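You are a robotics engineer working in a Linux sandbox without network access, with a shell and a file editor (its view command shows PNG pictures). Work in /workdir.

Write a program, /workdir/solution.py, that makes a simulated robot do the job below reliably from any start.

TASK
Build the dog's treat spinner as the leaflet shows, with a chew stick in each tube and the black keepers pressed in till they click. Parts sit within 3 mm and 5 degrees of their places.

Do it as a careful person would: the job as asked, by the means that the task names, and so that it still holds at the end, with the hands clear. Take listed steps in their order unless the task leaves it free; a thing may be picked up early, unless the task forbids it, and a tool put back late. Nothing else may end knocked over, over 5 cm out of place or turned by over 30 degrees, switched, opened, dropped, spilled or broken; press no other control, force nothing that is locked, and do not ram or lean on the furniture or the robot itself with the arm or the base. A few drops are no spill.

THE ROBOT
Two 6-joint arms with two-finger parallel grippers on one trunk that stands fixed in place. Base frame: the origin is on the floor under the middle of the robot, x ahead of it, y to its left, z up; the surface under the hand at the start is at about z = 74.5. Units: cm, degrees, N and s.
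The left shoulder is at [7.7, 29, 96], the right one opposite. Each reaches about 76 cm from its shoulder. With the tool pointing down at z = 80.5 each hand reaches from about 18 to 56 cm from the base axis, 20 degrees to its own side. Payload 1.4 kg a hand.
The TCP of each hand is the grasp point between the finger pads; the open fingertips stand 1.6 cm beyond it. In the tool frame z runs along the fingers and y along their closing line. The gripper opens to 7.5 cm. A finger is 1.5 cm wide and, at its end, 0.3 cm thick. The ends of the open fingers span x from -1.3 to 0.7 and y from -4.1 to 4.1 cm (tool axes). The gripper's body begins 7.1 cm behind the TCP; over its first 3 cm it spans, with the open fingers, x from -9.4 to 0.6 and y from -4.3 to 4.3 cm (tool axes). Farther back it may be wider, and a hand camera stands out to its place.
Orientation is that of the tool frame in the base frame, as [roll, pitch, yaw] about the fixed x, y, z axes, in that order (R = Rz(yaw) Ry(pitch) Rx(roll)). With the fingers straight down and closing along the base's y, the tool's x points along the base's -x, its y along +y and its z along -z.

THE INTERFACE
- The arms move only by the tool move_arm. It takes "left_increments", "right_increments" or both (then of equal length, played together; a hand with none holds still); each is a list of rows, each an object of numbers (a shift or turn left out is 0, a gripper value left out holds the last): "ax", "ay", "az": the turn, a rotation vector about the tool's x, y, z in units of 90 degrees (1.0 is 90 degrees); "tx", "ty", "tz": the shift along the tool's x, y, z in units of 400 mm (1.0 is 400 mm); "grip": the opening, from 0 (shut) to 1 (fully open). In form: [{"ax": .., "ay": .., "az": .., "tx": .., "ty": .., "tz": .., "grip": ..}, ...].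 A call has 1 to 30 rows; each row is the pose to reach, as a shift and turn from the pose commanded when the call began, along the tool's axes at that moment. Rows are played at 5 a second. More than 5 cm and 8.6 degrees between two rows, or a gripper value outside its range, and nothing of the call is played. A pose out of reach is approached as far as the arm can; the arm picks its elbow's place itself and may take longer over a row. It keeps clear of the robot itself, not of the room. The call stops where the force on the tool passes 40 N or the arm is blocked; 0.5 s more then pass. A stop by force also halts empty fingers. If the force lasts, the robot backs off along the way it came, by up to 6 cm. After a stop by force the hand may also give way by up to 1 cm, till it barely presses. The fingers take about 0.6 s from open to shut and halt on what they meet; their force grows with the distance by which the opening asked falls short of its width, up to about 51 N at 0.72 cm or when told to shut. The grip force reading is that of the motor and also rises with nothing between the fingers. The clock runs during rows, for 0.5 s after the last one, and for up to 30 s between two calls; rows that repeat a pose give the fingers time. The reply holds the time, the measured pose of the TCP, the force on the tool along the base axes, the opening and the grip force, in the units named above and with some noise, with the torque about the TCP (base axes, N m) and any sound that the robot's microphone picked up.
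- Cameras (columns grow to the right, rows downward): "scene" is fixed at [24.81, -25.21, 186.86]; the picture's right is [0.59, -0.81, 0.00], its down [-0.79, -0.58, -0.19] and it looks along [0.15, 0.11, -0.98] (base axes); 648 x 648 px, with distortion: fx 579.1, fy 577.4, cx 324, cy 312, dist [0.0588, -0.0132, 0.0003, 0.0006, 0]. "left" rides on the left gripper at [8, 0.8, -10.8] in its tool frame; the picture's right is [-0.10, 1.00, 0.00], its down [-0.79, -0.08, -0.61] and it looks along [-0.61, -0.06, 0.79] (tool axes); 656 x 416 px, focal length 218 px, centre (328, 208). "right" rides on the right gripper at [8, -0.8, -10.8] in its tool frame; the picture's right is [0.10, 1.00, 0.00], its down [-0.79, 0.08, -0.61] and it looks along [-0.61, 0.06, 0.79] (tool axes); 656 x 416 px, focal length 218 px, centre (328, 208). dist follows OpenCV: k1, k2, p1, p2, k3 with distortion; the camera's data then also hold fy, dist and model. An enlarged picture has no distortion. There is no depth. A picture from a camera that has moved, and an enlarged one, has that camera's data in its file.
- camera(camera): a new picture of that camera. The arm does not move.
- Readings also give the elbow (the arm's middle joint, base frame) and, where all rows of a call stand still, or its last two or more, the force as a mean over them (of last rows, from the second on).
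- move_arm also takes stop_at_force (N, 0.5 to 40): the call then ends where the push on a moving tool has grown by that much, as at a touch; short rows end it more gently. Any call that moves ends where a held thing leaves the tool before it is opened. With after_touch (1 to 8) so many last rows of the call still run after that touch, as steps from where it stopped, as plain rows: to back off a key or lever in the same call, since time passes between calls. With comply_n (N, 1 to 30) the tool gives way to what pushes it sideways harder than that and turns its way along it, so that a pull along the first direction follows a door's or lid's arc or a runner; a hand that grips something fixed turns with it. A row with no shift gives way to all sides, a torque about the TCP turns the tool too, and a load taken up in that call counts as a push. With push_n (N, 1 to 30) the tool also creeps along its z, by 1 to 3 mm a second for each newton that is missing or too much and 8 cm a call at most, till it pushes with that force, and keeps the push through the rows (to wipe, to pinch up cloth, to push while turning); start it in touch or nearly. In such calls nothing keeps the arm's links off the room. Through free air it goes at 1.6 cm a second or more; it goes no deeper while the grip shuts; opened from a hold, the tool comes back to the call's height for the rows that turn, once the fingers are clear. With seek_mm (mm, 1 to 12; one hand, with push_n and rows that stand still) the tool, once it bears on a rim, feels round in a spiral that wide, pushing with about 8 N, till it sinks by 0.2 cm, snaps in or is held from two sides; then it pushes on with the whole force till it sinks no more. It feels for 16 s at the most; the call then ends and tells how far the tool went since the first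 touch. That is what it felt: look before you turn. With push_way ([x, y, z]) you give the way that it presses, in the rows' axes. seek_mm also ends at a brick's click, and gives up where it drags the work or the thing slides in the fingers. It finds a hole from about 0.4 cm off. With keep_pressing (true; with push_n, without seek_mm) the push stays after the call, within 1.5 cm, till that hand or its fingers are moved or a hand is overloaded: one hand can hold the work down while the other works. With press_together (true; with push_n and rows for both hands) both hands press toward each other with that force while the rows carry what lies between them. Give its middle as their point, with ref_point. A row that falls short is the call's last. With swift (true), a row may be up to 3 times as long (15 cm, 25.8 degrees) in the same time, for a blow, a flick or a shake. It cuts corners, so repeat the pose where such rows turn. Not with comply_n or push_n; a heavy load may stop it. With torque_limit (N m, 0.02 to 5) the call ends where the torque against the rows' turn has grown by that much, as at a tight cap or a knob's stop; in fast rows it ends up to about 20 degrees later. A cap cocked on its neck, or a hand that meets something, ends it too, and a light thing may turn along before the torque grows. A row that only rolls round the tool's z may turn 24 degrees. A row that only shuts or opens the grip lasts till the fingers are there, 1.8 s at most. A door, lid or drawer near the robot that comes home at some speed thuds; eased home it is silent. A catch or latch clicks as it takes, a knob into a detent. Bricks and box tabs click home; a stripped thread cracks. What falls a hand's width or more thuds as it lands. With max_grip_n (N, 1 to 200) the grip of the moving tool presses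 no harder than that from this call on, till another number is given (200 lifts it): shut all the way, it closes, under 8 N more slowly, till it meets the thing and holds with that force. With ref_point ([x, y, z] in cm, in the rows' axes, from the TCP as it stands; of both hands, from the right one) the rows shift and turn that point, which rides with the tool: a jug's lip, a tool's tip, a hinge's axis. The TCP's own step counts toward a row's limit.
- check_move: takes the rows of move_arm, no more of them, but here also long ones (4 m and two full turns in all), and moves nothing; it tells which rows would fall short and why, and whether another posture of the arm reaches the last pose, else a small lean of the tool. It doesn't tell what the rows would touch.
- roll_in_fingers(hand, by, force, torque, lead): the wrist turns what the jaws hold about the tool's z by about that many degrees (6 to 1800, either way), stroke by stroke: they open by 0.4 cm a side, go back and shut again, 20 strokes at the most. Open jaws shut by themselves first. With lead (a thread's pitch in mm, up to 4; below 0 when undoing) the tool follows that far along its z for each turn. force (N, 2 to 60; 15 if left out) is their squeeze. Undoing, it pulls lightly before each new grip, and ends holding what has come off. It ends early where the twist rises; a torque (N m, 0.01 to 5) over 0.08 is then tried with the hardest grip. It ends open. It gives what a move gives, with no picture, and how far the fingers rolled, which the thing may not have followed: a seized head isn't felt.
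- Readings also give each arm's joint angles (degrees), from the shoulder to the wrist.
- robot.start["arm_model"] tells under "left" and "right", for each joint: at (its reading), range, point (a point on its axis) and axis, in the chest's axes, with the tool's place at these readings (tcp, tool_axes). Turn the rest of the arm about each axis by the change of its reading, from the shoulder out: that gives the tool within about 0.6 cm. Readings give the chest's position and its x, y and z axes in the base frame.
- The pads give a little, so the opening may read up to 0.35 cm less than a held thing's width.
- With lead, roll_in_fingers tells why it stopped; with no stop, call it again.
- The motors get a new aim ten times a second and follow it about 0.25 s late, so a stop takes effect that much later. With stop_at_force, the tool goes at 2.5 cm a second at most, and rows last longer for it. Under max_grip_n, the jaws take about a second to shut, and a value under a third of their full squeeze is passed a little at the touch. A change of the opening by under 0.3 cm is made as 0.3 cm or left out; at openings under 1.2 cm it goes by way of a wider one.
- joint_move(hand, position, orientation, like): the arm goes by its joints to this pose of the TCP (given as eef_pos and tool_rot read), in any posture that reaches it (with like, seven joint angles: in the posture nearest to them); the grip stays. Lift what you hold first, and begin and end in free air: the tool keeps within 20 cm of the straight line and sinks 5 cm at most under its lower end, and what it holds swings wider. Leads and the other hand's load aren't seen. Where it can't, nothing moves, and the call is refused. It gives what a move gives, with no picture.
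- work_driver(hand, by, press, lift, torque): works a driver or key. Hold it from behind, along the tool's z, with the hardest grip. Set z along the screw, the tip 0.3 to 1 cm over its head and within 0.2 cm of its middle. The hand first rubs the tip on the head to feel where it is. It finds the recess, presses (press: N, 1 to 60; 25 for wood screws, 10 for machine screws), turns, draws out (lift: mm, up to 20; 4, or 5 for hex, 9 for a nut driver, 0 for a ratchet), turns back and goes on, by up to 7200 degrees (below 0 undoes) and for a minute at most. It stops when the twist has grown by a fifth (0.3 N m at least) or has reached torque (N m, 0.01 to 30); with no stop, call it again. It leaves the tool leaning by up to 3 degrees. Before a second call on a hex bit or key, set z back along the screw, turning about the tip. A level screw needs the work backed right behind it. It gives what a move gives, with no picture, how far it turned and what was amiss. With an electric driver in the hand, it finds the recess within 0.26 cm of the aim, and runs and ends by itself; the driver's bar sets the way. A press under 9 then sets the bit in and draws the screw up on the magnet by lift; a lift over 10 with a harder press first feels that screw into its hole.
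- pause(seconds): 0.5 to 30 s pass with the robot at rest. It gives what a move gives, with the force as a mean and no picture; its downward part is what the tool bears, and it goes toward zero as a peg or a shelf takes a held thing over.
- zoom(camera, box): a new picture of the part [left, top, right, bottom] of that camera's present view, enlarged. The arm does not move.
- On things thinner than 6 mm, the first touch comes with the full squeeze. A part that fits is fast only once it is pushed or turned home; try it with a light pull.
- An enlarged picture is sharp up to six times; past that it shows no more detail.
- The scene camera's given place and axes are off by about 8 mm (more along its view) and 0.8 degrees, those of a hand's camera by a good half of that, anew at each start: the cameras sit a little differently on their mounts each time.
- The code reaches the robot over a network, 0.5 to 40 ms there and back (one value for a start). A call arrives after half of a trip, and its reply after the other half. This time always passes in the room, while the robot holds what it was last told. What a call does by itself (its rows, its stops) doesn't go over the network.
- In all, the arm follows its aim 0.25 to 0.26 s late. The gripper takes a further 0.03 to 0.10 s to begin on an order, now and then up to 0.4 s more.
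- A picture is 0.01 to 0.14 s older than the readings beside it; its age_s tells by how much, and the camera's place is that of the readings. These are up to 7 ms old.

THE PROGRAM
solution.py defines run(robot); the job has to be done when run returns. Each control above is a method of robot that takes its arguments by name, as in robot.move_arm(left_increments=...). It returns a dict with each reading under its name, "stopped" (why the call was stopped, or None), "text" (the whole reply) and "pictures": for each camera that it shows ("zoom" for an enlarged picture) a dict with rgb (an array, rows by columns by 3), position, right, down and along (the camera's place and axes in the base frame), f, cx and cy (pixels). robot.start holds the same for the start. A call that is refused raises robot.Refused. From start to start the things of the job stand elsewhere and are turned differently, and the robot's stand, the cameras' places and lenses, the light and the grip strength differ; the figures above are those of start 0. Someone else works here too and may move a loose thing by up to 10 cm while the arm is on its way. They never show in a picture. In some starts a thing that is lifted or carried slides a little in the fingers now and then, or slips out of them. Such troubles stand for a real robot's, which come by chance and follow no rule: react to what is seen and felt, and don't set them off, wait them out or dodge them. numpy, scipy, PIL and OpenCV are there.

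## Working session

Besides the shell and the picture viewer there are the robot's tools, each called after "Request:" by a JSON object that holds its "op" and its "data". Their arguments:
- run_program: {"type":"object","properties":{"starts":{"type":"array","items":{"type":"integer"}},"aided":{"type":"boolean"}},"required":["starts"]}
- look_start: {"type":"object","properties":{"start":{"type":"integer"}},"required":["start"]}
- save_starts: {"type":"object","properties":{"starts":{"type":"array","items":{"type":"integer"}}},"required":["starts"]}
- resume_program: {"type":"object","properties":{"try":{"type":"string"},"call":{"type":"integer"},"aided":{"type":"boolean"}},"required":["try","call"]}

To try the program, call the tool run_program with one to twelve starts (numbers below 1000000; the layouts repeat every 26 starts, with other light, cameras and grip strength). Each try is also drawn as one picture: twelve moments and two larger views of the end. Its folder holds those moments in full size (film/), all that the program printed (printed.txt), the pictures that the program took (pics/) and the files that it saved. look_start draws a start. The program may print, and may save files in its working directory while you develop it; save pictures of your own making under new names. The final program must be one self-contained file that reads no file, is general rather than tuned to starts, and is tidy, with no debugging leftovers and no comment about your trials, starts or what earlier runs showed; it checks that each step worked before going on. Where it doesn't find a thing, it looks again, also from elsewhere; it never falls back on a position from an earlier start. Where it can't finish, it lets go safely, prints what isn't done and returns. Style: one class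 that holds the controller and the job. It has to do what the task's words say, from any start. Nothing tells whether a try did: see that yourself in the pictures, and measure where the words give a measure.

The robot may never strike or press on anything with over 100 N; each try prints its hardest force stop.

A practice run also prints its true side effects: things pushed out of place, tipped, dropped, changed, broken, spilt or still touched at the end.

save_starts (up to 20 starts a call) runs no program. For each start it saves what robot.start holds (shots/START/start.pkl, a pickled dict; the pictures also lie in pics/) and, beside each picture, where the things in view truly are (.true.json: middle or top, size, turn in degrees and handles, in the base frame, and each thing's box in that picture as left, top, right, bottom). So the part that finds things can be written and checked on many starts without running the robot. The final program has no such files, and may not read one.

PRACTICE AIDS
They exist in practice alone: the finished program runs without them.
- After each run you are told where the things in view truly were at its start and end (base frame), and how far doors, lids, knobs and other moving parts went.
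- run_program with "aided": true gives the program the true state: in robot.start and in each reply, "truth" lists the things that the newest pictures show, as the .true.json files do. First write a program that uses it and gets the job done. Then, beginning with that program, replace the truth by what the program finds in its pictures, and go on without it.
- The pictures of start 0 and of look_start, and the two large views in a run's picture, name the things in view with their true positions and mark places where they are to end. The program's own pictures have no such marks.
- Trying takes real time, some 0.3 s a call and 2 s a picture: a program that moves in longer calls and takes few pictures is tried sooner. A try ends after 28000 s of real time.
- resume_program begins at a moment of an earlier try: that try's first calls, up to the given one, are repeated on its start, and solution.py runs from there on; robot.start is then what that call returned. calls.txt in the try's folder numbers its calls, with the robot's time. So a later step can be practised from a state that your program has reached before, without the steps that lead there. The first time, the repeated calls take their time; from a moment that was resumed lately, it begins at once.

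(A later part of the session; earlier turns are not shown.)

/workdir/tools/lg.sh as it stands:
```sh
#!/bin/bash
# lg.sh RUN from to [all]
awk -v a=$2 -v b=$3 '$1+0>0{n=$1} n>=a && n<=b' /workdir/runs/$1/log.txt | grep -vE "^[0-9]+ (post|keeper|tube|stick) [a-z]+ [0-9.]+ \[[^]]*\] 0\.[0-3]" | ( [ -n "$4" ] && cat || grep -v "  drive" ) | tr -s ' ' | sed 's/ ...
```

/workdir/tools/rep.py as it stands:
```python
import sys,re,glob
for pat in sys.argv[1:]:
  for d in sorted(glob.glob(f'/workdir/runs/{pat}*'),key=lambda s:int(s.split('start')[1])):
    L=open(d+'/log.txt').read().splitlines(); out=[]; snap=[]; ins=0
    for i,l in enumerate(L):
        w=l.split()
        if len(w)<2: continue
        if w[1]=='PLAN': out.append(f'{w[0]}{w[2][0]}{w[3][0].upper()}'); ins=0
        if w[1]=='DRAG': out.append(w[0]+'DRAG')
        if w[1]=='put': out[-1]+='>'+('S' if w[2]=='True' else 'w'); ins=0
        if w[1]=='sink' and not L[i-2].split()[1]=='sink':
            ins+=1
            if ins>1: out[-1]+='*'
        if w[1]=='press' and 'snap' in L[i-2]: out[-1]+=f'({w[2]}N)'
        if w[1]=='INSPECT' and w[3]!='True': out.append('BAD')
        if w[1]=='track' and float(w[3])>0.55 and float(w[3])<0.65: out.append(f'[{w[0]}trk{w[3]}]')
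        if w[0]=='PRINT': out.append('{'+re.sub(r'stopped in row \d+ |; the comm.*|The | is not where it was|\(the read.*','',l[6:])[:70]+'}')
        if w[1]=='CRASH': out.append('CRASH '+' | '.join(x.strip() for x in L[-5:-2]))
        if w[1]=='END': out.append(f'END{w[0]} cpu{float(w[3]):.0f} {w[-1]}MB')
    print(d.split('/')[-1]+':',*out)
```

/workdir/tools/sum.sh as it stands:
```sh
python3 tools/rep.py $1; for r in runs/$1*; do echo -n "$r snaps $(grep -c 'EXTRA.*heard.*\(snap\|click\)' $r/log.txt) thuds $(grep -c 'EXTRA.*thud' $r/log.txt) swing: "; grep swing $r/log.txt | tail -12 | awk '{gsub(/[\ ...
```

```bash
cd /workdir; bash tools/sum.sh 027; cat runs/027_start119/printed.txt | tail -30; grep -n "PLAN\|DRAG\|TOP\| put " runs/027_start119/log.txt | tail -50 | cut -c1-200
```

```text
027_start116: 42pR>S 73pR>w 94pL>S 129pR>w 151pL>S 183pL>S 215tR>S 249tR>S 284tR>S 318kL [322trk0.62]>w 340kR>S(17N) 378kR>w 399kL>w 425kR>S(17N) 463kL>w 485kL>S(14N) 523kL {keeper.} 537kL>w 559kL>S(14N) 594sR>S [628trk0.63] 636sR>S 690sR>S [741trk0.61] {spinner is built.} END773 cpu83 643MB
027_start118: 42pR>w 64pR>S*** 129pL {post.} 143pL>w 171pL>S 205pL>w 227pL>S 258pL>w 280pL>S 312tR>w 335tL>S 370tR>S 403tR>S 436kR>S(14N) 475kL>w 500kR>S(14N) 543kL>w 569kL>S(14N) 621DRAG 637kL>w 659kL>S(14N) 700sR>S 746sR>S 800sR>S [867trk0.64] {spinner is built.} END887 cpu86 643MB
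027_start119: 42pR>S 74pR>S 104pL>w 126pL>w 154pL>S 188pL>w 210pL>S 241tR>S 274tR>S 307tR>w 329tR>S 364kR>S(14N) 400kR>w 421kL>w 446kR>S(17N) 484kL>w 506kL>w 530kL>S(14N) 567kL>w 591kL>S(14N) 627sR>S [681trk0.62] 692sL {stick.} 750sR>S*** BAD BAD BAD {stick.} 851sR>S 904sR {stick.} 957sR {stick.} 1011sR {stick.} 1118DRAG {stick.} 1136sL>w 1158sR>w [1189trk0.62] 1189sR>S 1243DRAG 1272DRAG CRASH ^^^^^^^^^^^^^^^^ | SystemExit |  END1400 cpu198 832MB
027_start120: 42pL>w 64pR>S 96pL>w 124pL>S 158pL>w 180pL>S 213pL [216trk0.63] {Stopped: there is no clear way} 229pL>w 251pL>S 282tR>w 305tL>S 339tR>S 373tR>S 406kL>w 429kR>S(14N) 467kL>w 489kL>w 514kL>S(17N) 551kL>w 573kL>S(14N) 617kL>w 639kL>S(14N) 677sL>S 730sR>S 778sR>S {spinner is built.} END863 cpu118 646MB
027_start121: 42pL>w 65pR>S 97pL>S 129pL>w 158pL>S 193pL>S 224tR>S 259tR>S 292tR>S 325kR>S(14N) 360kL>w 383kL>w 407kL>w* 441kR>S(17N) 488kL>w 510kL>w 535kL>S(17N) 594kL [598trk0.6]>w 617kL>S(17N) 653sR>S [687trk0.63] 695sR>S 737sR>S [776trk0.63] [787trk0.62] {spinner is built.} END818 cpu99 650MB
runs/027_start116 snaps 4 thuds 0 swing: -1.6 -2.0 -1.7 -1.7 0.3 0.2 0.3 0.3 0.7 0.7 0.7 0.8 
runs/027_start118 snaps 4 thuds 0 swing: 0.2 0.2 0.2 0.2 1.2 1.2 1.2 1.2 0.3 0.3 0.3 0.3 
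runs/027_start119 snaps 4 thuds 0 swing: -5.5 -1.2 -7.5 -0.6 0.5 0.0 0.5 -0.0 -0.1 -0.2 -0.2 -0.4 
runs/027_start120 snaps 4 thuds 0 swing: -1.4 -1.4 -1.4 -1.4 0.1 0.1 0.1 0.1 -1.2 -1.2 -0.9 -0.9 
runs/027_start121 snaps 4 thuds 0 swing: -1.4 -1.4 -1.4 -1.4 -1.8 -0.5 -0.4 -1.7 0.1 0.1 0.1 0.1 
154:164 put True [0.02 3.08 6.8 ] [0. 0. 1.] tool z [ 0.   -0.52 -0.86]
182:188 PLAN post left 10.3 4.0 [-15.95  16.78   0.78] z [-0.02  0.01 -1.  ] x [-0.58  0.82  0.01] [[0.  0.4 1.5]]
191:198 put False [-5.56 10.46  3.1 ] [0.5  0.87 0.  ] tool z [-0.   -0.01 -1.  ]
202:210 PLAN post left 5.9 4.0 [-5.47 10.55  3.13] z [-0.38 -0.67 -0.64] x [ 0.32  0.55 -0.77] [[0.  0.4 0. ]]
210:219 put True [-0.02  9.22  6.8 ] [0. 0. 1.] tool z [-0.   -0.64 -0.77]
232:241 PLAN tube right 4.8 3.8 [  0.58 -28.61   4.86] z [ 0.5   0.04 -0.86] x [-0.86 -0.08 -0.51] [[0. 0. 3.]]
241:251 put True [-0.02  6.14  9.3 ] [0. 0. 1.] tool z [ 0.11  0.48 -0.87]
269:274 PLAN tube right 4.6 3.8 [  3.06 -20.84   4.92] z [ 0.01  0.5  -0.87] x [-0.01 -0.87 -0.5 ] [[0. 0. 3.]]
277:283 put True [-0.   -0.04  9.3 ] [0. 0. 1.] tool z [ 0.01  0.5  -0.87]
304:307 PLAN tube right 10.8 3.8 [ -8.03 -48.23   1.09] z [ 0.21  0.22 -0.95] x [-0.34  0.93  0.14] [[0. 0. 4.]]
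312:317 put False [ -6.5  -39.     4.75] [0. 0. 1.] tool z [ 0.86  0.49 -0.15]
323:329 PLAN tube right 4.3 3.8 [ -6.42 -38.65   4.88] z [ 0.36 -0.36 -0.86] x [-0.62  0.59 -0.51] [[0. 0. 3.]]
331:339 put True [-0.05 -6.25  9.3 ] [0. 0. 1.] tool z [-0.    0.5  -0.86]
358:364 PLAN keeper right 7.6 4.0 [-11.85   8.18   0.85] z [ 0.01  0.71 -0.7 ] x [ 0.03 -0.7  -0.71] [[0.  0.5 1. ]]
366:373 put True [-0.08 -9.41 13.2 ] [0. 0. 1.] tool z [-0.    0.71 -0.71]
403:400 PLAN keeper right 22.0 4.0 [-16.42  -0.75   0.89] z [ 0.05 -0.02 -1.  ] x [-0.9   0.43 -0.06] [[ 0.   -0.25  0.8 ]]
411:409 put False [-13.5   7.    0.9] [-0.87 -0.5   0.  ] tool z [ 0.07  0.04 -1.  ]
422:421 PLAN keeper left 17.7 4.0 [-13.52   6.97   0.93] z [ 0.67  0.39 -0.64] x [-0.55 -0.32 -0.77] [[0.   0.25 1.  ]]
434:431 put False [-12.5   20.75   1.3 ] [0. 0. 1.] tool z [ 0.   -0.61 -0.8 ]
449:446 PLAN keeper right 5.7 4.0 [-12.55  20.76   1.55] z [ 0.01  0.41 -0.91] x [-0.03 -0.91 -0.41] [[-0.   -0.25  1.  ]]
458:457 put True [ 0.04 -3.16 13.2 ] [0. 0. 1.] tool z [-0.    0.42 -0.91]
497:484 PLAN keeper left 19.5 4.0 [-8.48 28.02  0.87] z [ 0.53 -0.19 -0.83] x [-0.77  0.3  -0.56] [[0.  0.5 0.2]]
506:494 put False [-14.5  -2.    0.9] [-0.5   0.87  0.  ] tool z [ 0.29 -0.49 -0.82]
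517:506 PLAN keeper left 14.5 4.0 [-14.45  -2.01   0.9 ] z [ 0.38 -0.66 -0.65] x [-0.32  0.56 -0.76] [[0.   0.25 1.  ]]
525:515 put False [-12.5   31.75   1.3 ] [0. 0. 1.] tool z [ 0.   -0.66 -0.75]
540:530 PLAN keeper left 7.9 1.8 [-12.48  31.79   1.6 ] z [ 0.57 -0.02 -0.82] x [-0.82  0.03 -0.57] [[-1.9  0.   0.9]]
549:541 put True [-0.    3.16 13.2 ] [0. 0. 1.] tool z [ 0.58  0.   -0.82]
586:567 PLAN keeper left 14.0 1.4 [-16.79  35.     0.98] z [ 0.44  0.35 -0.83] x [0.64 0.52 0.56] [[-1.5  0.2  0.5]]
595:578 put False [ 3.5 28.   0.9] [-1.  0.  0.] tool z [-0.   -0.56 -0.83]
606:591 PLAN keeper left 8.5 4.0 [ 3.4  27.88  1.09] z [ 0.7   0.01 -0.71] x [-0.71 -0.   -0.7 ] [[0.  0.5 1. ]]
618:601 put True [-0.    9.34 13.2 ] [0. 0. 1.] tool z [-0.   -0.72 -0.7 ]
655:627 PLAN stick right 8.4 2.0 [-12.5  -35.07   4.81] z [ 0.26 -0.45 -0.85] x [-0.44  0.73 -0.52] [[0.  0.  4.2]]
664:637 put True [ 0.    6.14 10.8 ] [0. 0. 1.] tool z [ 0.42  0.25 -0.87]
721:692 PLAN stick left 23.6 2.0 [ 0.05  6.09 10.64] z [-0.01 -0.98 -0.2 ] x [ 0.02  0.2  -0.98] [[0.  0.  4.2]]
788:750 PLAN stick right 10.9 2.0 [-12.46 -21.1    4.78] z [ 0.32  0.55 -0.77] x [-0.37 -0.68 -0.64] [[0.  0.  4.2]]
796:760 put True [ 0.31  6.16 10.8 ] [0. 0. 1.] tool z [ 0.32  0.55 -0.77]
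903:851 PLAN stick right 10.8 2.0 [-12.5  -28.     4.89] z [ 0.45  0.45 -0.77] x [-0.55 -0.54 -0.64] [[0.  0.  4.2]]
914:860 put True [ 0.25  6.17 10.8 ] [0. 0. 1.] tool z [ 0.4   0.46 -0.79]
958:904 PLAN stick right 14.3 2.0 [-21.13 -41.18   0.19] z [ 0.01 -0.36 -0.93] x [ 0.01  0.93 -0.36] [[ 0. -0. -2.]]
1006:957 PLAN stick right 15.5 2.0 [-21.05 -41.79   0.21] z [ 0.03 -0.55 -0.83] x [-0.01  0.83 -0.55] [[0. 0. 0.]]
1052:1011 PLAN stick right 13.9 2.0 [-21.02 -50.77   0.14] z [ 0.   -0.2  -0.98] x [-0.01  0.98 -0.2 ] [[0.  0.  4.2]]
1142:1118 DRAG stick left [9.54 9.49 2.85] [ 1.53 -3.7   0.  ] [ 0.35 -0.61 -0.71] [[11.6  12.42  1.19]]
1159:1136 PLAN stick left 23.3 2.0 [12.44 15.79  0.95] z [ 0.33 -0.09 -0.94] x [-0.84  0.42 -0.34] [[0.  0.  4.2]]
1168:1146 put False [-14.5  -2.    1. ] [ 0.71 -0.71  0.  ] tool z [ 0.41 -0.07 -0.91]
1180:1158 PLAN stick right 13.5 2.0 [-14.39  -1.23   1.02] z [ 0.14 -0.1  -0.98] x [-0.69  0.7  -0.17] [[ 0.  -0.  -4.2]]
1189:1169 put False [-12.5 -21.    4.8] [0. 0. 1.] tool z [ 0.49 -0.85 -0.19]
1208:1189 PLAN stick right 6.4 2.0 [-12.49 -21.1    4.57] z [ 0.34 -0.35 -0.87] x [-0.61  0.62 -0.49] [[0.  0.  4.2]]
1216:1199 put True [-0.04 -0.02 10.8 ] [0. 0. 1.] tool z [ 0.35  0.35 -0.87]
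1260:1243 DRAG stick left [3.8  6.85 3.24] [-1.53 -3.7   0.  ] [-0.   -0.87 -0.5 ] [[4.77 9.19 2.94]]
1281:1272 DRAG stick left [3.96 4.84 3.18] [-1.53 -3.7   0.  ] [-0.   -0.87 -0.5 ] [[4.9  7.13 2.88]]
```

View /workdir/runs/027_start119/film.png

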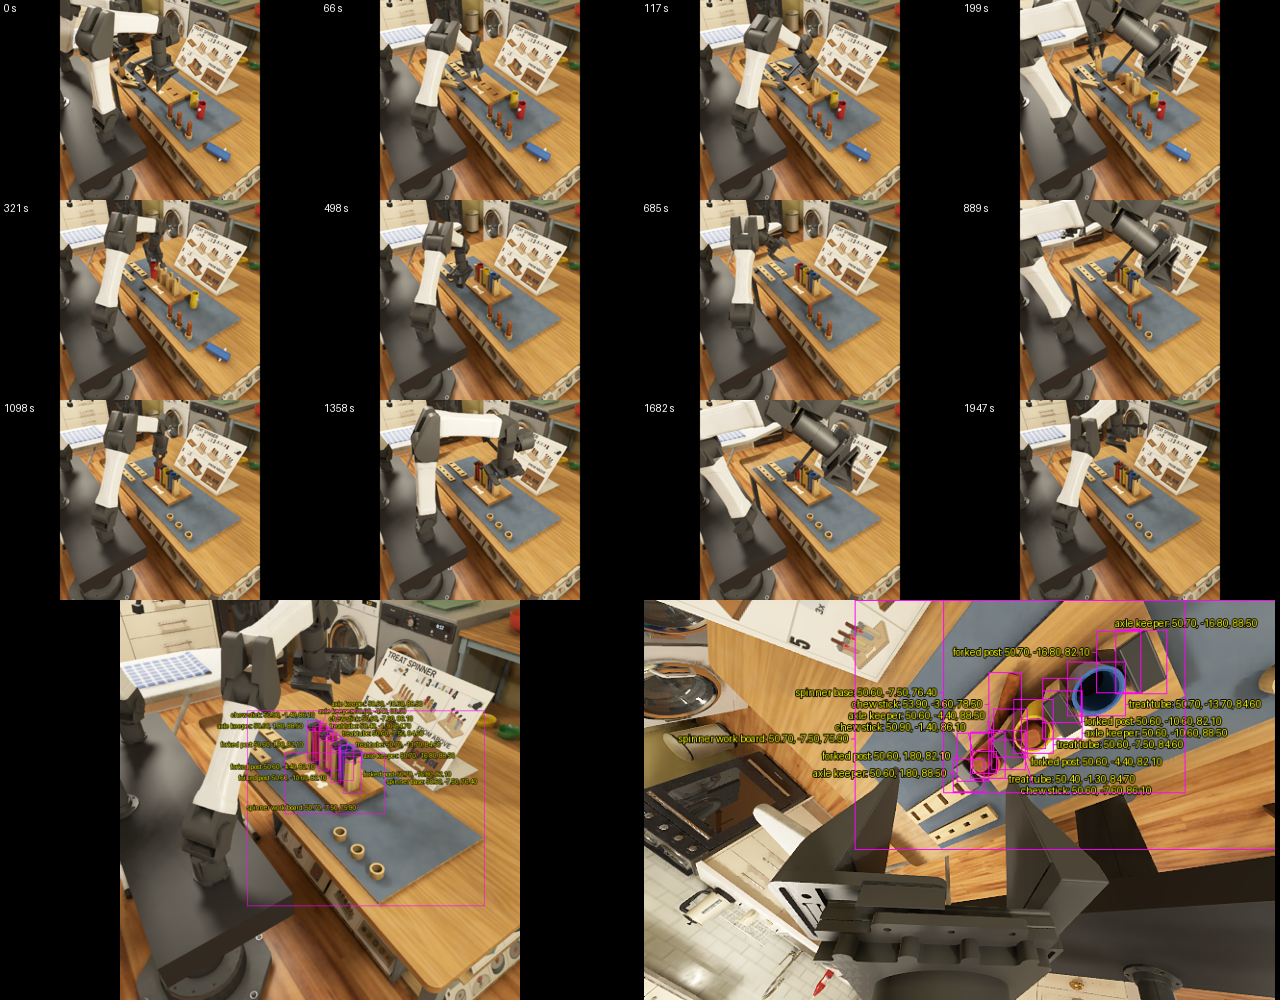

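```bash
cd /workdir && bash tools/lg.sh 027_start119 637 905 1 | cut -c1-170
```

```text
637 hold [0.93 0.] 0.81 [-0.02 -0.03 0.01 0.27 -0.55 -0.15]
637 put True [0. 6.14 10.8] [0. 0. 1.] tool z [0.42 0.25 -0.87]
638 drive r 22 t785 [-0.57 5.94 25.84] err [-0.31 0.06 0.27 -0.04 -0.03 -0.19] F [3.8 2.7 1.4]
640 hold [0.93 0.8] 0.87 [-0.03 -0.01 -0.01 0.12 0.21 -0.07]
641 drive r 3 t787 [-0.54 5.83 24.61] err [-0.13 -0.04 0.15 -0.26 0.07 -0.21] F [2.9 1.8 1.5]
644 hold [0.94 0.84] 0.9 [-0.01 -0.01 -0.01 0.12 0.11 -0.07]
645 drive r 2 t788 [-0.37 5.81 24.32] err [0.02 -0.03 0.08 -0.48 -0. -0.32] F [-4.2 -2.1 -2.6]
646 drive r 2 t789 [-0.35 5.89 23.34] err [0.03 0.05 -0.16 -0.56 0.19 -0.33] F [1.5 0.3 0.]
646 sink 7.65 0 [0.01 -0.04 7.5] [1.5 0.3 0.]
647 drive r 3 t790 [-0.4 5.82 22.01] err [-0.02 -0.02 -0.24 -0.54 0.2 -0.34] F [2. 1.6 1.5]
647 sink 6.4 0 [-0.04 -0.11 6.17] [2. 1.6 1.5]
648 drive r 3 t791 [-0.43 5.83 20.7] err [-0.04 -0.01 -0.3 -0.52 0.23 -0.35] F [2.3 0.9 -0.1]
648 sink 5.15 0 [-0.07 -0.1 4.87] [2.3 0.9 -0.1]
649 drive r 3 t792 [-0.32 5.86 19.54] err [0.07 0.01 -0.21 -0.51 0.24 -0.37] F [2.9 2.4 0.1]
649 sink 3.9 0 [0.04 -0.07 3.7] [2.9 2.4 0.1]
650 drive r 3 t794 [-0.35 5.84 18.26] err [0.03 -0.01 -0.23 -0.34 0.34 0.02] F [2.9 1.7 0.]
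650 sink 2.65 0 [-0.02 -0.06 2.43] [2.9 1.7 0.]
651 drive r 3 t795 [-0.35 5.85 17.] err [0.03 0. -0.24 -0.28 0.26 0.01] F [0.7 0.4 1.1]
651 sink 1.4 0 [-0.01 -0.04 1.17] [0.7 0.4 1.1]
652 drive r 3 t796 [-0.3 5.77 15.93] err [0.09 -0.08 -0.05 -0.22 0.19 -0.1] F [-0.6 0.4 0.7]
652 sink 0.15 0 [0.06 -0.11 0.1] [-0.6 0.4 0.7]
655 hold [0.97 0.93] 0.36 [-0.03 0. -0.03 0.01 0.31 -0.]
655 centre [0.18 -0.11]
656 drive r 2 t797 [-0.4 5.79 15.68] err [-0.01 -0.08 -0.26 -0.26 0.27 0.1] F [1.9 1.5 -0.8]
658 hold [0.97 0.93] 0.25 [-0.01 -0. -0. -0.01 -0.02 0.]
658 centre [-0. -0.23]
659 drive r 2 t798 [-0.32 5.89 15.76] err [-0.01 -0.01 -0.14 -0.2 -0.04 0.15] F [-1.1 -1.5 -0.9]
661 hold [0.97 0.95] 0.17 [-0.01 0. -0.01 0. 0.14 -0.]
661 centre [0.14 -0.04]
662 drive r 2 t800 [-0.3 5.88 15.81] err [0.06 0.04 -0.14 -0.12 -0.01 0.2] F [-0.2 -0.1 -0.7]
664 hold [0.97 0.93] 0.15 [-0.02 0. -0.02 0. 0.24 0.]
664 centre [0.09 0.04]
665 drive r 2 t801 [-0.32 5.74 15.84] err [0.13 -0.08 -0.09 -0.16 0.08 0.1] F [4. 2.7 0.6]
667 hold [0.98 0.94] 0.17 [-0.02 0. -0.02 -0. 0.23 0.]
667 in [-0.03 -0.03 -0.27 -0.25 0.22 0.3]
668 grip 2.5100000000000002 2.51 0.1 F [2.2 0.7 0.4]
669 drive r 4 t804 [-0.42 5.9 19.23] err [0.02 0.02 0. 0.01 -0.22 0.05] F [-0.9 -0.6 -0.7]
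670 drive r 1 t805 [-0.35 5.93 19.91] err [0.07 0. -0.39 -0.07 0.29 -0.] F [-0.3 0.8 -0.8]
671 drive r 23 t810 [-9.96 8.74 15.74] err [0.2 -0.11 0.06 -0.08 0.29 -0.03] F [-0.8 -1. 0.8]
673 track stick 0.27 [-0.01 -0.08 -0. 0.14 -0.02 -0.02]
673 track stick 0.66 [-0.21 -0.04 -0.26 1.56 -3.45 0.11]
673 INSPECT stick True [0.93 0.87] [-0.21 -0.04 -0.26 1.56 -3.45 0.11]
675 swing 0.81 [0.11 0.05 -0. -0.21 -1.24 -0.11]
677 swing 0.83 [0.28 0.05 0. -0.23 -7.1 -0.15]
679 swing 0.84 [0.09 0.04 -0.01 -0.25 -0.52 -0.15]
681 swing 0.87 [0.28 0.05 -0. -0.23 -7.04 -0.19]
681 track stick 0.18 [-0.02 -0.02 -0.01 0.02 -0.03 -0.01]
681 track stick 0.62 [-0.21 -0.05 -0.27 1.47 -3.83 0.12]
682 drive r 3 t812 [-9.77 8.68 15.57] err [0.06 0.03 0.05 0.11 -0.1 0.] F [-0.2 -0.4 -0.6]
684 track stick 0.33 [0.01 -0.05 0. 0.07 0.02 -0.02]
684 track stick 0.66 [-0.21 -0.06 -0.25 1.59 -3.01 0.04]
684 INSPECT stick True [0.92 0.87] [-0.21 -0.06 -0.25 1.59 -3.01 0.04]
686 swing 0.83 [0.24 0.05 0. -0.27 -5.46 -0.11]
688 swing 0.81 [0.12 0.05 0. -0.23 -1.25 -0.08]
690 swing 0.84 [0.3 0.05 0. -0.22 -7.51 -0.11]
692 swing 0.84 [0.1 0.04 0. -0.22 -0.6 -0.12]
692 track stick 0.45 [-0.02 -0.05 -0.01 0.07 -0.04 -0.02]
692 track stick 0.68 [-0.12 -0.07 -0.16 1.52 -0.97 -0.42]
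692 PLAN stick left 23.6 2.0 [0.05 6.09 10.64] z [-0.01 -0.98 -0.2] x [0.02 0.2 -0.98] [[0. 0. 4.2]]
693 drive r 27 t820 [-19.54 -45.32 40.9] err [-0.1 0.17 0.17 -0.19 0.04 0.05] F [-0.2 1.9 -2.7]
694 drive l 26 t826 [0.05 7.1 18.54] err [0.12 0.14 0. 0.11 -0.21 0.17] F [-1.7 1. 0.3]
696 track stick 0.07 [-0.02 0.02 0.02 -0.01 -0.03 -0.01]
696 track stick 0.39 [-0.25 0.06 0.07 -0.73 -3.61 -0.09]
PRINT The stick is not where it was.
697 drive l 24 t832 [-18.61 60.58 40.05] err [0.09 0.15 -0.13 -0.04 -0.04 -0.18] F [0.5 0.7 0.7]
698 drive r 28 t838 [-9.25 9.77 24.16] err [0.18 0.17 0.24 0.06 0.02 -0.15] F [-3.2 -3.9 -1.4]
701 drive r 28 t844 [-19.57 -45.49 40.68] err [-0.11 0. -0.05 -0.15 0.26 -0.11] F [0.9 -0.4 2.4]
702 drive l 21 t849 [5.11 17.81 23.18] err [0.36 -0.04 0.03 0.01 -0.43 -0.25] F [-6. 1.1 -2.]
705 drive l 19 t854 [-18.67 60.57 40.09] err [0.03 0.14 -0.09 -0.46 -0.01 0.21] F [1.4 -0.6 -0.7]
706 drive r 28 t860 [-0.76 3.59 26.31] err [0.12 -0.12 -0.09 -0.12 -0.21 -0.21] F [-2.1 -1.1 -1.5]
708 stick brown [3.3 4.1 4.] 0.22 [3.03 3.85 4.02] [-1. 0.01 -0.]
708 stick brown [3.3 2.1 4.8] 0.24 [3. 2.08 4.79] [-1. 0. 0.04]
708 stick brown [2.5 7.7 4.] 0.18 [2.89 8.03 4.12] [-1. 0.01 0.06]
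708 stick brown [2.5 -0.7 4.] 0.29 [3. -0.59 3.91] [-1. -0.01 -0.04]
708 stick brown [-7.5 8.1 3.2] 0.03 [-7.5 8.44 2.28] [-1. -0.01 0.02]
708 stick brown [-1.5 7.7 7.2] 0.23 [-1.64 7.41 7.13] [0.12 0.2 0.97]
708 stick brown [2.1 6.1 4.8] 0.0 [1.54 6.25 4.76] [0.04 -0.08 1.]
708 stick brown [2.1 -3.5 4.] 0.15 [2.14 -3.35 3.94] [-0.98 -0. -0.2]
708 stick brown [3.3 -7.1 6.4] 0.23 [2.99 -7.15 6.46] [-1. -0. -0.03]
708 stick brown [-1.5 4.5 7.2] 0.0 [-1.48 4.88 7.17] [0.13 -0.32 0.94]
708 stick brown [-6.3 1.7 5.6] 0.15 [-6.39 1.71 5.43] [-0.99 -0.08 0.08]
708 stick brown [-6.3 3.7 5.6] 0.14 [-6.32 3.72 5.59] [-1. 0.06 -0.05]
708 stick brown [-7.5 5.7 3.2] 0.04 [-7.47 5.65 2.37] [-1. -0.01 0.02]
708 stick brown [1.8 1.7 20.8] 0.16 [1.88 0.91 20.64] [-0.05 0.17 0.98]
708 stick brown [-3.8 6.1 19.2] 0.14 [-3.59 6.04 19.19] [0.12 -0.01 0.99]
708 stick brown [1.8 10.5 20.] 0.1 [1.8 10.95 20.13] [-0.05 0.13 0.99]
708 stick brown [2.2 -1.5 21.6] 0.25 [2. -1.54 21.58] [-0.03 0.02 1.]
708 stick brown [1.8 -4.7 20.] 0.24 [1.61 -5.35 20.1] [-0.08 -0.15 0.99]
708 stick brown [2.6 2.5 12.8] 0.15 [2.04 2.41 12.99] [-0.98 -0.05 0.18]
708 stick brown [2.6 5.3 12.8] 0.16 [2.01 5.41 13.05] [-1. -0. -0.03]
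708 stick brown [-3. 2.5 15.2] 0.2 [-3.02 2.74 14.65] [-1. 0.01 0.04]
708 stick brown [0.6 2.5 16.] 0.18 [0.45 2.41 16.19] [-1. -0.01 -0.09]
708 stick brown [3.4 -1.5 14.4] 0.18 [3. -1.58 14.77] [-0.99 -0.01 0.11]
708 stick brown [3. -4.7 15.2] 0.29 [2.99 -4.65 15.26] [-0.98 -0. 0.18]
708 stick brown [-4.2 2.9 20.] 0.12 [-3.91 2.5 20.36] [0.11 -0.12 0.99]
708 stick brown [2.6 0.5 12.8] 0.18 [2.44 0.52 12.33] [-1. 0.01 -0.02]
709 drive r 28 t868 [-19.51 -45.52 40.68] err [-0.02 -0.03 -0.05 0.02 0.11 0.22] F [1.3 -1. 1.3]
711 drive l 17 t873 [-6.93 21.25 26.62] err [0.01 -0.05 -0.09 0.26 -0.57 -0.15] F [-0.8 0.2 0.]
715 drive l 8 t875 [-1.52 7.67 23.57] err [0.01 -0.06 0.09 0.06 -0.49 -0.17] F [-4.6 1.9 -1.8]
719 drive l 32 t884 [-11.27 7.85 25.78] err [0.06 -0.04 -0.07 -0.1 -0.03 0.2] F [0. 1.1 -0.6]
722 drive l 8 t886 [-3.97 19.65 27.36] err [0.02 0.12 -0.13 0.06 -0.07 0.17] F [2.8 -0.7 1.3]
725 drive l 8 t889 [-12.05 32.36 25.94] err [-0.12 0.01 -0.05 -0.26 0.22 -0.14] F [-0.1 0.9 -1.3]
728 drive l 8 t891 [-0.54 42.07 26.37] err [0.05 0.19 0.28 -0.02 -0.47 -0.] F [-2. 1.2 -0.7]
731 drive l 25 t897 [-18.87 60.51 40.16] err [-0.04 0.1 -0.04 -0.09 0.19 -0.12] F [1.2 0.6 -0.3]
732 drive r 15 t900 [-7.23 -21.13 27.07] err [0.11 -0.12 0.08 -0.28 -0.3 0.05] F [-0.9 -0.2 -1.3]
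736 drive r 8 t903 [-3.18 -6.94 23.] err [-0.13 -0.11 -0.13 -0.28 0.14 -0.05] F [-1.8 -0.9 -0.1]
739 drive r 7 t906 [-8.28 -16.78 26.78] err [-0.04 0.26 -0.04 -0.05 0.04 -0.05] F [2. 0.1 1.8]
742 drive r 7 t908 [-2.88 -29.09 26.61] err [0.2 0.06 0.39 -0.19 -0.3 0.06] F [-2.7 1.1 -1.4]
745 drive r 7 t910 [-12.04 -38.77 26.14] err [-0.04 -0.13 -0.24 0.06 0.56 -0.07] F [1.1 -0.4 0.2]
748 drive r 6 t912 [-7.94 -48.79 23.51] err [0.1 0.23 -0.18 0.16 -0.36 0.41] F [-2.1 2.8 -0.3]
750 track stick 0.93 [0.05 -0.05 0.02 -0.19 -0.13 0.09]
750 track stick 0.95 [0.05 0.04 0.01 0.12 -0.01 -0.03]
750 stick brown [-20.8 40.2 0.] 0.33 [-21. 40.37 -0.1] [-0.96 0.27 0.03]
750 stick brown [-20.8 -41.4 0.8] 0.51 [-21.16 -40.43 0.09] [-1. 0.01 0.04]
750 stick brown [-20.4 -47.8 1.6] 0.53 [-20.86 -48.16 0.78] [-1. -0.02 0.]
750 stick brown [-20.8 38.2 0.] 0.29 [-20.95 38.25 -0.01] [-0.97 0.25 0.05]
750 stick brown [-20.8 -49.8 0.8] 0.51 [-21.09 -48.39 0.25] [-1. 0.06 -0.01]
750 stick brown [-20.8 -52.2 0.] 0.48 [-21.14 -50.38 0.11] [-1. -0.06 -0.02]
750 stick brown [-20.8 23.4 0.8] 0.34 [-21.04 23.7 0.62] [-0.98 -0.01 0.19]
750 stick brown [-20.8 -43.8 0.8] 0.53 [-21.11 -41.22 0.23] [-1. 0.01 0.02]
750 stick brown [-20.8 -37.8 0.] 0.49 [-21.28 -40.39 -0.24] [-1. -0.04 0.01]
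750 stick brown [-20.8 42.6 0.] 0.39 [-21.02 40.39 -0.05] [-0.9 -0.44 0.04]
750 stick brown [-20.8 47. 0.] 0.32 [-20.96 46.63 -0.] [-0.99 0.15 -0.03]
750 stick brown [-20.8 35. 0.] 0.27 [-21. 35.04 0.02] [-1. 0.08 0.01]
750 stick brown [-20.8 52.6 0.] 0.25 [-21.04 52.53 -0.09] [-1. -0.04 0.02]
750 PLAN stick right 10.9 2.0 [-12.46 -21.1 4.78] z [0.32 0.55 -0.77] x [-0.37 -0.68 -0.64] [[0. 0. 4.2]]
752 drive r 35 t928 [-12.96 -21.54 13.43] err [0. -0.1 0.01 0.01 0.1 -0.12] F [1.4 -0.7 0.]
754 track stick 0.88 [-0.05 0.01 0. 0.05 0.16 -0.]
755 drive r 2 t929 [-12.95 -21.59 13.22] err [-0.05 -0.02 -0.03 0.23 0.24 -0.26] F [0.5 0.4 0.5]
756 drive r 4 t931 [-12.93 -21.5 9.91] err [-0.04 0.09 0.16 0.15 -0.05 -0.12] F [0. -0.6 0.9]
757 grip 0 1.81 18.8 F [0.2 -0.4 1.2]
758 drive r 4 t935 [-13.05 -21.6 13.23] err [-0.13 -0.03 -0.01 0.16 0.06 -0.02] F [0. -0.2 -0.9]
760 hold [0.93 0.81] 0.88 [0.02 -0. 0.02 0.04 -0.15 -0.03]
760 put True [0.31 6.16 10.8] [0. 0. 1.] tool z [0.32 0.55 -0.77]
761 drive r 19 t940 [-0.29 5.42 25.62] err [-0.18 -0.09 0.06 -0.15 -0.13 0.18] F [-4.4 -2.3 -3.2]
763 hold [0.94 0.9] 0.89 [0.01 0. 0.01 -0.01 -0.01 0.01]
764 drive r 4 t941 [0.66 5.9 25.18] err [0.67 0.27 0.73 0.81 -2.5 0.1] F [-1.3 -1.7 3.2]
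767 hold [0.97 0.89] 0.91 [0.01 0. 0.01 0.02 0.05 -0.02]
768 drive r 2 t942 [0.99 5.97 25.1] err [1.01 0.35 0.85 1.21 -3.4 0.38] F [-0.7 -1.3 3.6]
769 drive r 3 t944 [1.57 6.08 24.33] err [1.58 0.45 0.8 1.05 -5.01 0.35] F [5.2 0.7 3.9]
769 sink 7.65 0 [2.41 0.68 8.58] [5.2 0.7 3.9]
770 drive r 14 t947 [1.11 5.49 24.62] err [1.81 0.46 0.97 0.88 -5.59 0.49] F [-0.1 -0.6 3.]
770 sink 8.58 4 [1.7 -0.26 8.83] [-0.1 -0.6 3.]
771 drive r 3 t948 [1.59 5.82 24.25] err [1.61 0.2 0.72 0.02 -5.02 0.11] F [1.4 -1. 1.6]
771 sink 7.65 0 [2.44 0.24 8.49] [1.4 -1. 1.6]
772 drive r 2 t949 [1.14 5.83 24.79] err [1.16 0.21 0.47 -0.1 -4.06 0.11] F [1. -0.7 3.2]
772 sink 8.44 0 [1.83 0.22 9.01] [1. -0.7 3.2]
773 drive r 3 t950 [1.3 5.92 24.95] err [0.17 0.08 -0.16 -0.07 -0.72 0.08] F [-3.6 -1. -0.2]
774 drive r 4 t952 [1.01 5.78 24.96] err [1.11 0.34 0.49 0.38 -3.68 0.39] F [1.7 0.8 1.9]
777 hold [0.96 0.] 0.91 [-0.02 -0.01 0.01 0.16 -0.47 -0.13]
778 drive r 2 t956 [1.15 5.86 24.8] err [1.24 0.4 0.52 0.67 -4.18 0.47] F [-1.6 -1.5 2.]
779 drive r 2 t957 [1.38 5.89 24.31] err [1.48 0.42 0.77 0.93 -5.31 0.45] F [0.6 -0.6 2.1]
779 sink 7.65 0 [2.36 0.63 8.56] [0.6 -0.6 2.1]
780 drive r 14 t960 [0.81 5.4 24.67] err [1.58 0.53 1.01 1.15 -5.75 0.75] F [1.2 -0.9 3.7]
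780 sink 8.56 4 [1.51 -0.13 8.87] [1.2 -0.9 3.7]
781 drive r 3 t961 [1.33 5.8 24.33] err [1.43 0.33 0.79 0.5 -5.1 0.48] F [0.8 -1.2 2.9]
781 sink 7.65 0 [2.27 0.47 8.57] [0.8 -1.2 2.9]
782 drive r 2 t962 [0.94 5.66 24.84] err [1.04 0.2 0.44 0.38 -3.96 0.73] F [-1.5 -2. 2.]
782 sink 8.52 0 [1.69 0.31 9.06] [-1.5 -2. 2.]
783 drive r 3 t963 [1.1 5.63 24.96] err [0.17 -0.05 -0.15 -0. -1. 0.48] F [-3.9 -1.7 -0.1]
784 drive r 4 t965 [0.87 6.04 25.] err [0.78 0.24 0.53 0.45 -3.51 0.58] F [0.3 -0.7 2.]
787 hold [0.97 0.] 0.91 [0.01 -0.02 0.01 0.2 0.35 -0.17]
787 hold [0.97 0.] 0.91 [-0.09 -0.02 0.14 0.31 0.03 -0.26]
788 drive r 2 t967 [1.12 5.98 24.84] err [1.03 0.21 0.55 0.43 -4.03 0.46] F [4.4 0.6 4.9]
789 drive r 2 t968 [1.45 5.98 24.27] err [1.37 0.2 0.72 0.76 -5.03 0.48] F [4.9 0.7 4.7]
789 sink 7.65 0 [2.19 0.37 8.5] [4.9 0.7 4.7]
790 drive r 14 t971 [0.92 5.62 24.47] err [1.5 0.44 0.87 0.97 -5.71 0.49] F [0. -1.7 2.9]
790 sink 8.5 4 [1.43 -0.27 8.67] [0. -1.7 2.9]
791 drive r 3 t972 [1.47 5.95 24.19] err [1.39 0.18 0.64 0.22 -4.78 0.32] F [4.6 -0.4 4.2]
791 sink 7.65 0 [2.17 0.25 8.41] [4.6 -0.4 4.2]
792 drive r 2 t973 [1.08 5.98 24.71] err [1. 0.2 0.46 0.1 -3.64 0.37] F [-0.3 -1.9 1.8]
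792 sink 8.36 0 [1.6 0.25 8.91] [-0.3 -1.9 1.8]
793 drive r 2 t974 [1.05 5.97 24.99] err [-0.02 -0.02 -0.13 0.05 -0.88 0.22] F [4.3 1.5 2.5]
794 drive r 4 t975 [0.76 5.85 24.94] err [0.77 0.25 0.47 0.63 -3.37 0.59] F [3.3 0.5 4.6]
797 hold [0.97 0.] 0.87 [-0.02 -0.03 0.02 0.3 -0.42 -0.25]
797 hold [0.97 0.] 0.91 [-0.18 -0.03 0.21 0.52 -1.34 -0.42]
798 drive r 2 t977 [0.88 5.78 24.81] err [0.87 0.18 0.53 0.6 -3.67 0.32] F [-1. -1.1 4.4]
799 drive r 2 t978 [1.3 5.85 24.23] err [1.31 0.24 0.68 0.88 -4.93 0.54] F [6.4 0.7 4.5]
799 sink 7.65 0 [2.11 0.43 8.46] [6.4 0.7 4.5]
800 drive r 14 t982 [0.82 5.25 24.24] err [1.47 0.23 0.67 0.75 -5.14 0.48] F [-0.1 -1.3 2.7]
800 sink 8.46 4 [1.33 -0.51 8.42] [-0.1 -1.3 2.7]
801 drive r 3 t983 [1.23 5.55 23.91] err [1.23 -0.05 0.36 -0.35 -4.07 0.14] F [0.1 -2.9 1.2]
801 sink 7.65 0 [1.91 -0.09 8.11] [0.1 -2.9 1.2]
802 drive r 14 t986 [0.52 4.73 23.45] err [1.18 -0.27 0.22 -0.95 -4.07 -0.17] F [0.5 -1.5 1.8]
802 sink 8.11 4 [0.85 -1.32 7.62] [0.5 -1.5 1.8]
803 drive r 3 t987 [0.71 5.03 23.38] err [0.71 -0.54 -0.16 -1.89 -2.38 -0.59] F [0.1 -2.6 0.5]
803 sink 7.65 0 [1.1 -0.88 7.55] [0.1 -2.6 0.5]
804 drive r 3 t988 [1.08 5.14 22.21] err [1.08 -0.45 -0.09 -1.61 -3.24 -0.51] F [5.2 0.9 1.]
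804 sink 6.4 0 [1.62 -0.72 6.39] [5.2 0.9 1.]
805 drive r 3 t990 [1.09 5.25 21.04] err [1.1 -0.34 -0.01 -1.41 -3.5 -0.44] F [5.6 0. 0.4]
805 sink 5.15 0 [1.68 -0.58 5.23] [5.6 0. 0.4]
806 drive r 3 t991 [0.74 5.13 19.57] err [0.74 -0.45 -0.23 -1.53 -3.3 -0.65] F [7.7 -0.1 -0.2]
806 sink 3.9 0 [1.29 -0.72 3.75] [7.7 -0.1 -0.2]
807 drive r 3 t992 [-0.02 5.29 18.33] err [-0.02 -0.29 -0.19 -0.56 -1.46 -0.08] F [2.2 -0.3 1.5]
807 sink 2.65 0 [0.21 -0.39 2.49] [2.2 -0.3 1.5]
808 drive r 3 t993 [0.11 5.54 17.49] err [0.1 -0.04 0.23 0.08 -1.93 -0.04] F [0.9 -0.2 2.4]
808 sink 1.4 0 [0.42 -0.02 1.67] [0.9 -0.2 2.4]
809 drive r 3 t994 [0.27 5.64 16.38] err [0.27 0.05 0.37 0.6 -2.6 -0.01] F [3.3 -0.2 3.3]
809 sink 0.15 0 [0.7 0.17 0.57] [3.3 -0.2 3.3]
810 drive r 1 t995 [0.23 5.61 16.44] err [0.22 0.03 0.06 0.36 -2.42 -0.09] F [0. -2. -0.4]
810 sink 0.52 0 [0.63 0.1 0.63] [0. -2. -0.4]
813 hold [0.93 0.] 0.45 [-0.04 -0. -0.03 -0.02 0.2 0.01]
813 centre [0.91 -0.07]
814 drive r 2 t1000 [0.49 5.47 16.36] err [0.43 -0.07 0.1 0.33 -2.66 -0.19] F [5.2 0.2 1.7]
816 hold [0.93 0.] 0.37 [-0.03 -0. -0.02 -0.03 0.09 0.03]
816 centre [0.9 -0.12]
817 drive r 2 t1004 [0.35 5.48 16.34] err [0.57 -0.12 0.09 0.18 -3.1 -0.19] F [6.2 0.7 1.3]
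819 hold [0.92 0.] 0.38 [-0.02 -0. -0.01 -0.04 -0.06 0.03]
819 centre [0.86 -0.15]
820 drive r 2 t1008 [0.15 5.66 16.37] err [0.64 -0.02 0.14 0.07 -3.3 -0.19] F [7.5 0.4 2.2]
822 hold [0.9 0.] 0.41 [-0.01 -0. -0.01 -0.03 -0.16 0.03]
822 centre [0.65 0.03]
823 drive r 2 t1011 [0.04 5.68 16.38] err [0.81 0.02 0.13 0.05 -3.72 -0.23] F [6.9 1.1 0.6]
825 hold [0.9 0.] 0.37 [-0.02 -0. -0.02 -0.01 -0.03 0.01]
825 in [0.35 0.05 0.49 -0.34 -3.43 -0.5]
826 grip 3.92 3.92 0.4 F [-1.1 -0.3 2.5]
827 drive r 4 t1017 [-3.31 5.21 18.45] err [-1.54 -0.24 -0.79 -0.72 2.62 0.05] F [-1.1 0. -0.9]
828 drive r 11 t1019 [-5.37 8.04 19.34] err [-1.26 -0.19 -0.31 -0.22 2.66 0.24] F [-1.5 -2.5 -1.5]
829 drive r 10 t1022 [-7.6 10.95 18.61] err [-1.31 -0.09 -0.48 -0.33 2.15 0.13] F [0.7 -0.1 0.4]
831 track stick 0.04 [-0.01 -0.05 -0. 0.09 -0.02 0.]
831 track stick 0.14 [-0.44 0.35 -0.43 -6.79 -8.8 0.17]
831 INSPECT stick False [0.92 0.89] [0. 0. 0. 0. 0. 0.]
832 drive r 26 t1028 [-19.56 -45.49 41.37] err [0.14 0. 0.56 -0.53 2.42 0.04] F [-0.2 1.1 -1.2]
833 drive l 20 t1033 [-1.02 14.65 21.34] err [-0.36 0.21 -0.02 0.11 -0.28 -0.27] F [-0.2 -0.4 0.8]
835 track stick 0.06 [-0.01 0.02 -0. -0.03 -0.03 -0.01]
835 track stick 0.1 [-0.29 0.37 -0.23 -7.78 -5.25 0.09]
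835 INSPECT stick False [0.95 0.94] [0. 0. 0. 0. 0. 0.]
836 drive l 19 t1037 [-18.66 60.3 40.] err [-0.04 -0.03 -0.16 -0.19 -0.04 -0.05] F [0.6 1.1 2.3]
837 drive r 27 t1043 [-7.98 5. 20.96] err [-0.63 -0.31 -0.3 -0.49 2.08 -0.] F [-0.2 -1.5 -0.4]
839 track stick 0.08 [0.02 -0.07 -0.01 0.14 0.03 0.]
839 track stick 0.27 [0.22 -0.7 -0.2 11.14 3.69 0.08]
839 INSPECT stick False [0.97 0.82] [0. 0. 0. 0. 0. 0.]
PRINT The stick is not where it was.
840 drive r 7 t1045 [-10.68 7.39 23.7] err [-0.5 -0.21 -0.2 -0.16 1.99 -0.21] F [1.4 1.1 0.4]
844 drive r 31 t1053 [-19.61 -45.52 41.29] err [0.14 0.02 0.48 -0.45 1.96 0.12] F [-0.7 1.2 -2.3]
845 drive l 28 t1059 [-1.98 9.27 25.62] err [0.03 -0.05 0.12 -0.08 0. 0.15] F [-1.8 2.7 -1.9]
848 drive l 28 t1066 [-18.36 60.26 40.2] err [0.28 -0.1 0.04 -0.02 0.11 -0.42] F [-0.3 -0.7 -1.8]
849 drive r 18 t1070 [5.04 -4.37 21.87] err [-0.64 0.03 -0.6 -0.29 1.35 0.05] F [-4.1 0.1 -0.3]
851 stick brown [0.2 6.2 10.8] 0.09 [0.52 6.58 10.65] [0.19 -0.02 0.98]
851 stick brown [9.4 9.4 2.4] 0.92 [9.44 9.47 2.87] [-0.91 -0.02 -0.4]
851 PLAN stick right 10.8 2.0 [-12.5 -28. 4.89] z [0.45 0.45 -0.77] x [-0.55 -0.54 -0.64] [[0. 0. 4.2]]
852 drive r 24 t1077 [-13.67 -28.47 13.42] err [-0.78 -0.15 -0.09 -0.11 1.89 -0.25] F [0. 1.4 -0.6]
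854 track stick 0.85 [-0.04 -0.05 -0.02 0.03 -0.08 -0.01]
855 drive r 2 t1079 [-13.69 -28.6 13.26] err [-0.67 -0.12 -0.07 0.03 1.46 0.09] F [0.5 0.6 -0.2]
856 drive r 4 t1081 [-13.58 -28.56 9.83] err [-0.56 -0.04 0. -0.18 1.08 0.16] F [-1.7 0.7 0.6]
857 grip 0 1.83 17.0 F [-0.5 -0.9 1.3]
858 drive r 4 t1084 [-13.37 -28.45 13.14] err [-0.35 0.05 -0.19 -0.21 1.11 0.21] F [0.6 -0.5 -0.1]
860 hold [0.96 0.8] 0.02 [-0.03 -0. -0.03 -0.04 0.59 0.04]
860 hold [0.96 0.8] 0.87 [-0.49 -0.16 0.33 2.19 -2.61 -1.78]
860 hold [0.96 0.8] 0.87 [-0.56 -0.15 0.32 2.24 -4.67 -1.7]
860 hold [0.96 0.8] 0.87 [-0.48 -0.16 0.31 2.25 -2.91 -1.81]
860 put True [0.25 6.17 10.8] [0. 0. 1.] tool z [0.4 0.46 -0.79]
861 drive r 22 t1090 [-0.75 5.12 25.03] err [-0.29 -0.2 -0.46 -0.31 0.85 0.35] F [-4.2 -1.5 -2.5]
863 hold [0.94 0.87] 0.89 [0. -0.02 0.01 0.03 0.28 -0.03]
864 drive r 4 t1092 [-0.69 5.3 23.99] err [-0.27 -0.07 -0.38 -0.7 0.8 0.13] F [2.5 1.4 0.9]
867 hold [0.94 0.9] 0.91 [-0. -0.02 0.01 0.01 0.15 -0.01]
868 drive r 2 t1093 [-0.72 5.22 23.81] err [-0.27 -0.16 -0.35 -0.48 0.85 0.21] F [2.2 1.7 1.5]
869 drive r 2 t1094 [-0.7 5.29 23.27] err [-0.25 -0.09 -0.15 -0.41 0.78 0.21] F [0.9 1.1 0.3]
869 sink 7.65 0 [-0.39 -0.16 7.49] [0.9 1.1 0.3]
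870 drive r 3 t1095 [-0.57 5.31 21.81] err [-0.12 -0.07 -0.36 -0.39 0.8 0.11] F [1.1 1.1 -0.1]
870 sink 6.4 0 [-0.26 -0.14 6.03] [1.1 1.1 -0.1]
871 drive r 3 t1096 [-0.66 5.33 20.59] err [-0.21 -0.05 -0.33 -0.36 0.83 0.12] F [1.6 0.5 -0.6]
871 sink 5.15 0 [-0.35 -0.11 4.81] [1.6 0.5 -0.6]
872 drive r 3 t1097 [-0.71 5.27 19.37] err [-0.26 -0.11 -0.3 -0.34 0.86 0.12] F [3.5 1.4 -0.3]
872 sink 3.9 0 [-0.4 -0.17 3.59] [3.5 1.4 -0.3]
873 drive r 3 t1098 [-0.75 5.2 18.36] err [-0.3 -0.18 -0.06 -0.25 0.8 0.12] F [3.3 1.7 0.4]
873 sink 2.65 0 [-0.44 -0.22 2.58] [3.3 1.7 0.4]
874 drive r 3 t1099 [-0.66 5.24 17.19] err [-0.2 -0.14 0.03 -0.17 0.74 0.12] F [0.8 1.2 1.4]
874 sink 1.4 0 [-0.33 -0.17 1.42] [0.8 1.2 1.4]
875 drive r 3 t1101 [-0.67 5.23 16.07] err [-0.22 -0.15 0.15 -0.16 0.76 0.13] F [-0.5 0. 0.7]
875 sink 0.15 0 [-0.35 -0.18 0.29] [-0.5 0. 0.7]
878 hold [0.98 0.9] 0.53 [0.01 -0. 0.01 0.01 0.47 -0.01]
878 centre [-0.41 -0.23]
879 drive r 2 t1102 [-0.44 5.35 15.84] err [-0.27 -0.15 -0.06 -0.16 0.76 0.13] F [-2.5 -1.4 -0.6]
881 hold [0.95 0.9] 0.39 [0.01 -0. 0.01 0. 0.21 -0.]
881 centre [-0.11 -0.03]
882 drive r 2 t1103 [-0.23 5.47 15.79] err [-0.19 -0.1 -0.06 -0.09 0.68 0.13] F [-1.7 -0.3 0.1]
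884 hold [0.95 0.9] 0.34 [0.01 -0. 0.01 0. 0.21 -0.]
884 centre [0.06 0.08]
885 drive r 2 t1104 [-0.21 5.43 15.72] err [-0.14 -0.09 -0.1 -0.09 0.68 0.03] F [0. 0.8 1.6]
887 hold [0.94 0.92] 0.34 [0.01 -0. 0.01 0. 0.21 -0.]
887 centre [0.05 0.07]
888 drive r 2 t1106 [-0.26 5.51 15.72] err [-0.15 0.01 -0.09 -0.03 0.61 0.13] F [1.4 0.5 1.4]
890 hold [0.94 0.91] 0.34 [0.01 -0. 0.01 0. 0.21 -0.]
890 in [0.13 0.11 -0.21 -0.36 0.99 0.22]
891 grip 2.5300000000000002 2.53 0.0 F [0.3 -0.2 -1.6]
892 drive r 4 t1108 [-0.5 5.3 19.01] err [-0.33 0.01 -0.19 -0.26 0.57 0.02] F [-2.5 -1.1 -1.]
893 drive r 1 t1109 [-0.65 5.32 19.98] err [-0.16 0.01 -0.08 -0.12 0.51 0.] F [2.6 0.6 0.5]
894 drive r 21 t1114 [-6.07 1.45 19.33] err [-0.11 0. -0.14 0.16 0.72 0.07] F [1.5 1.8 -0.3]
896 track stick 0.72 [0.02 0.01 0.01 -0.02 0.07 -0.01]
896 INSPECT stick True [0.9 0.9] [0.02 0.01 0.01 -0.02 0.07 -0.01]
898 swing 0.83 [0.06 0.1 -0.03 -0.31 0.49 0.]
900 swing 0.82 [0.03 0.1 -0.03 -0.32 0.04 -0.05]
902 swing 0.84 [0.06 0.1 -0.03 -0.3 0.47 0.03]
904 swing 0.83 [0.03 0.1 -0.03 -0.32 -0.02 -0.02]
904 PLAN stick right 14.3 2.0 [-21.13 -41.18 0.19] z [0.01 -0.36 -0.93] x [0.01 0.93 -0.36] [[0. -0. -2.]]
905 drive r 23 t1120 [-21.21 -39.08 4.8] err [-0.19 -0.2 0.15 0.19 0.52 -0.04] F [-0.5 -0.7 2.]
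```

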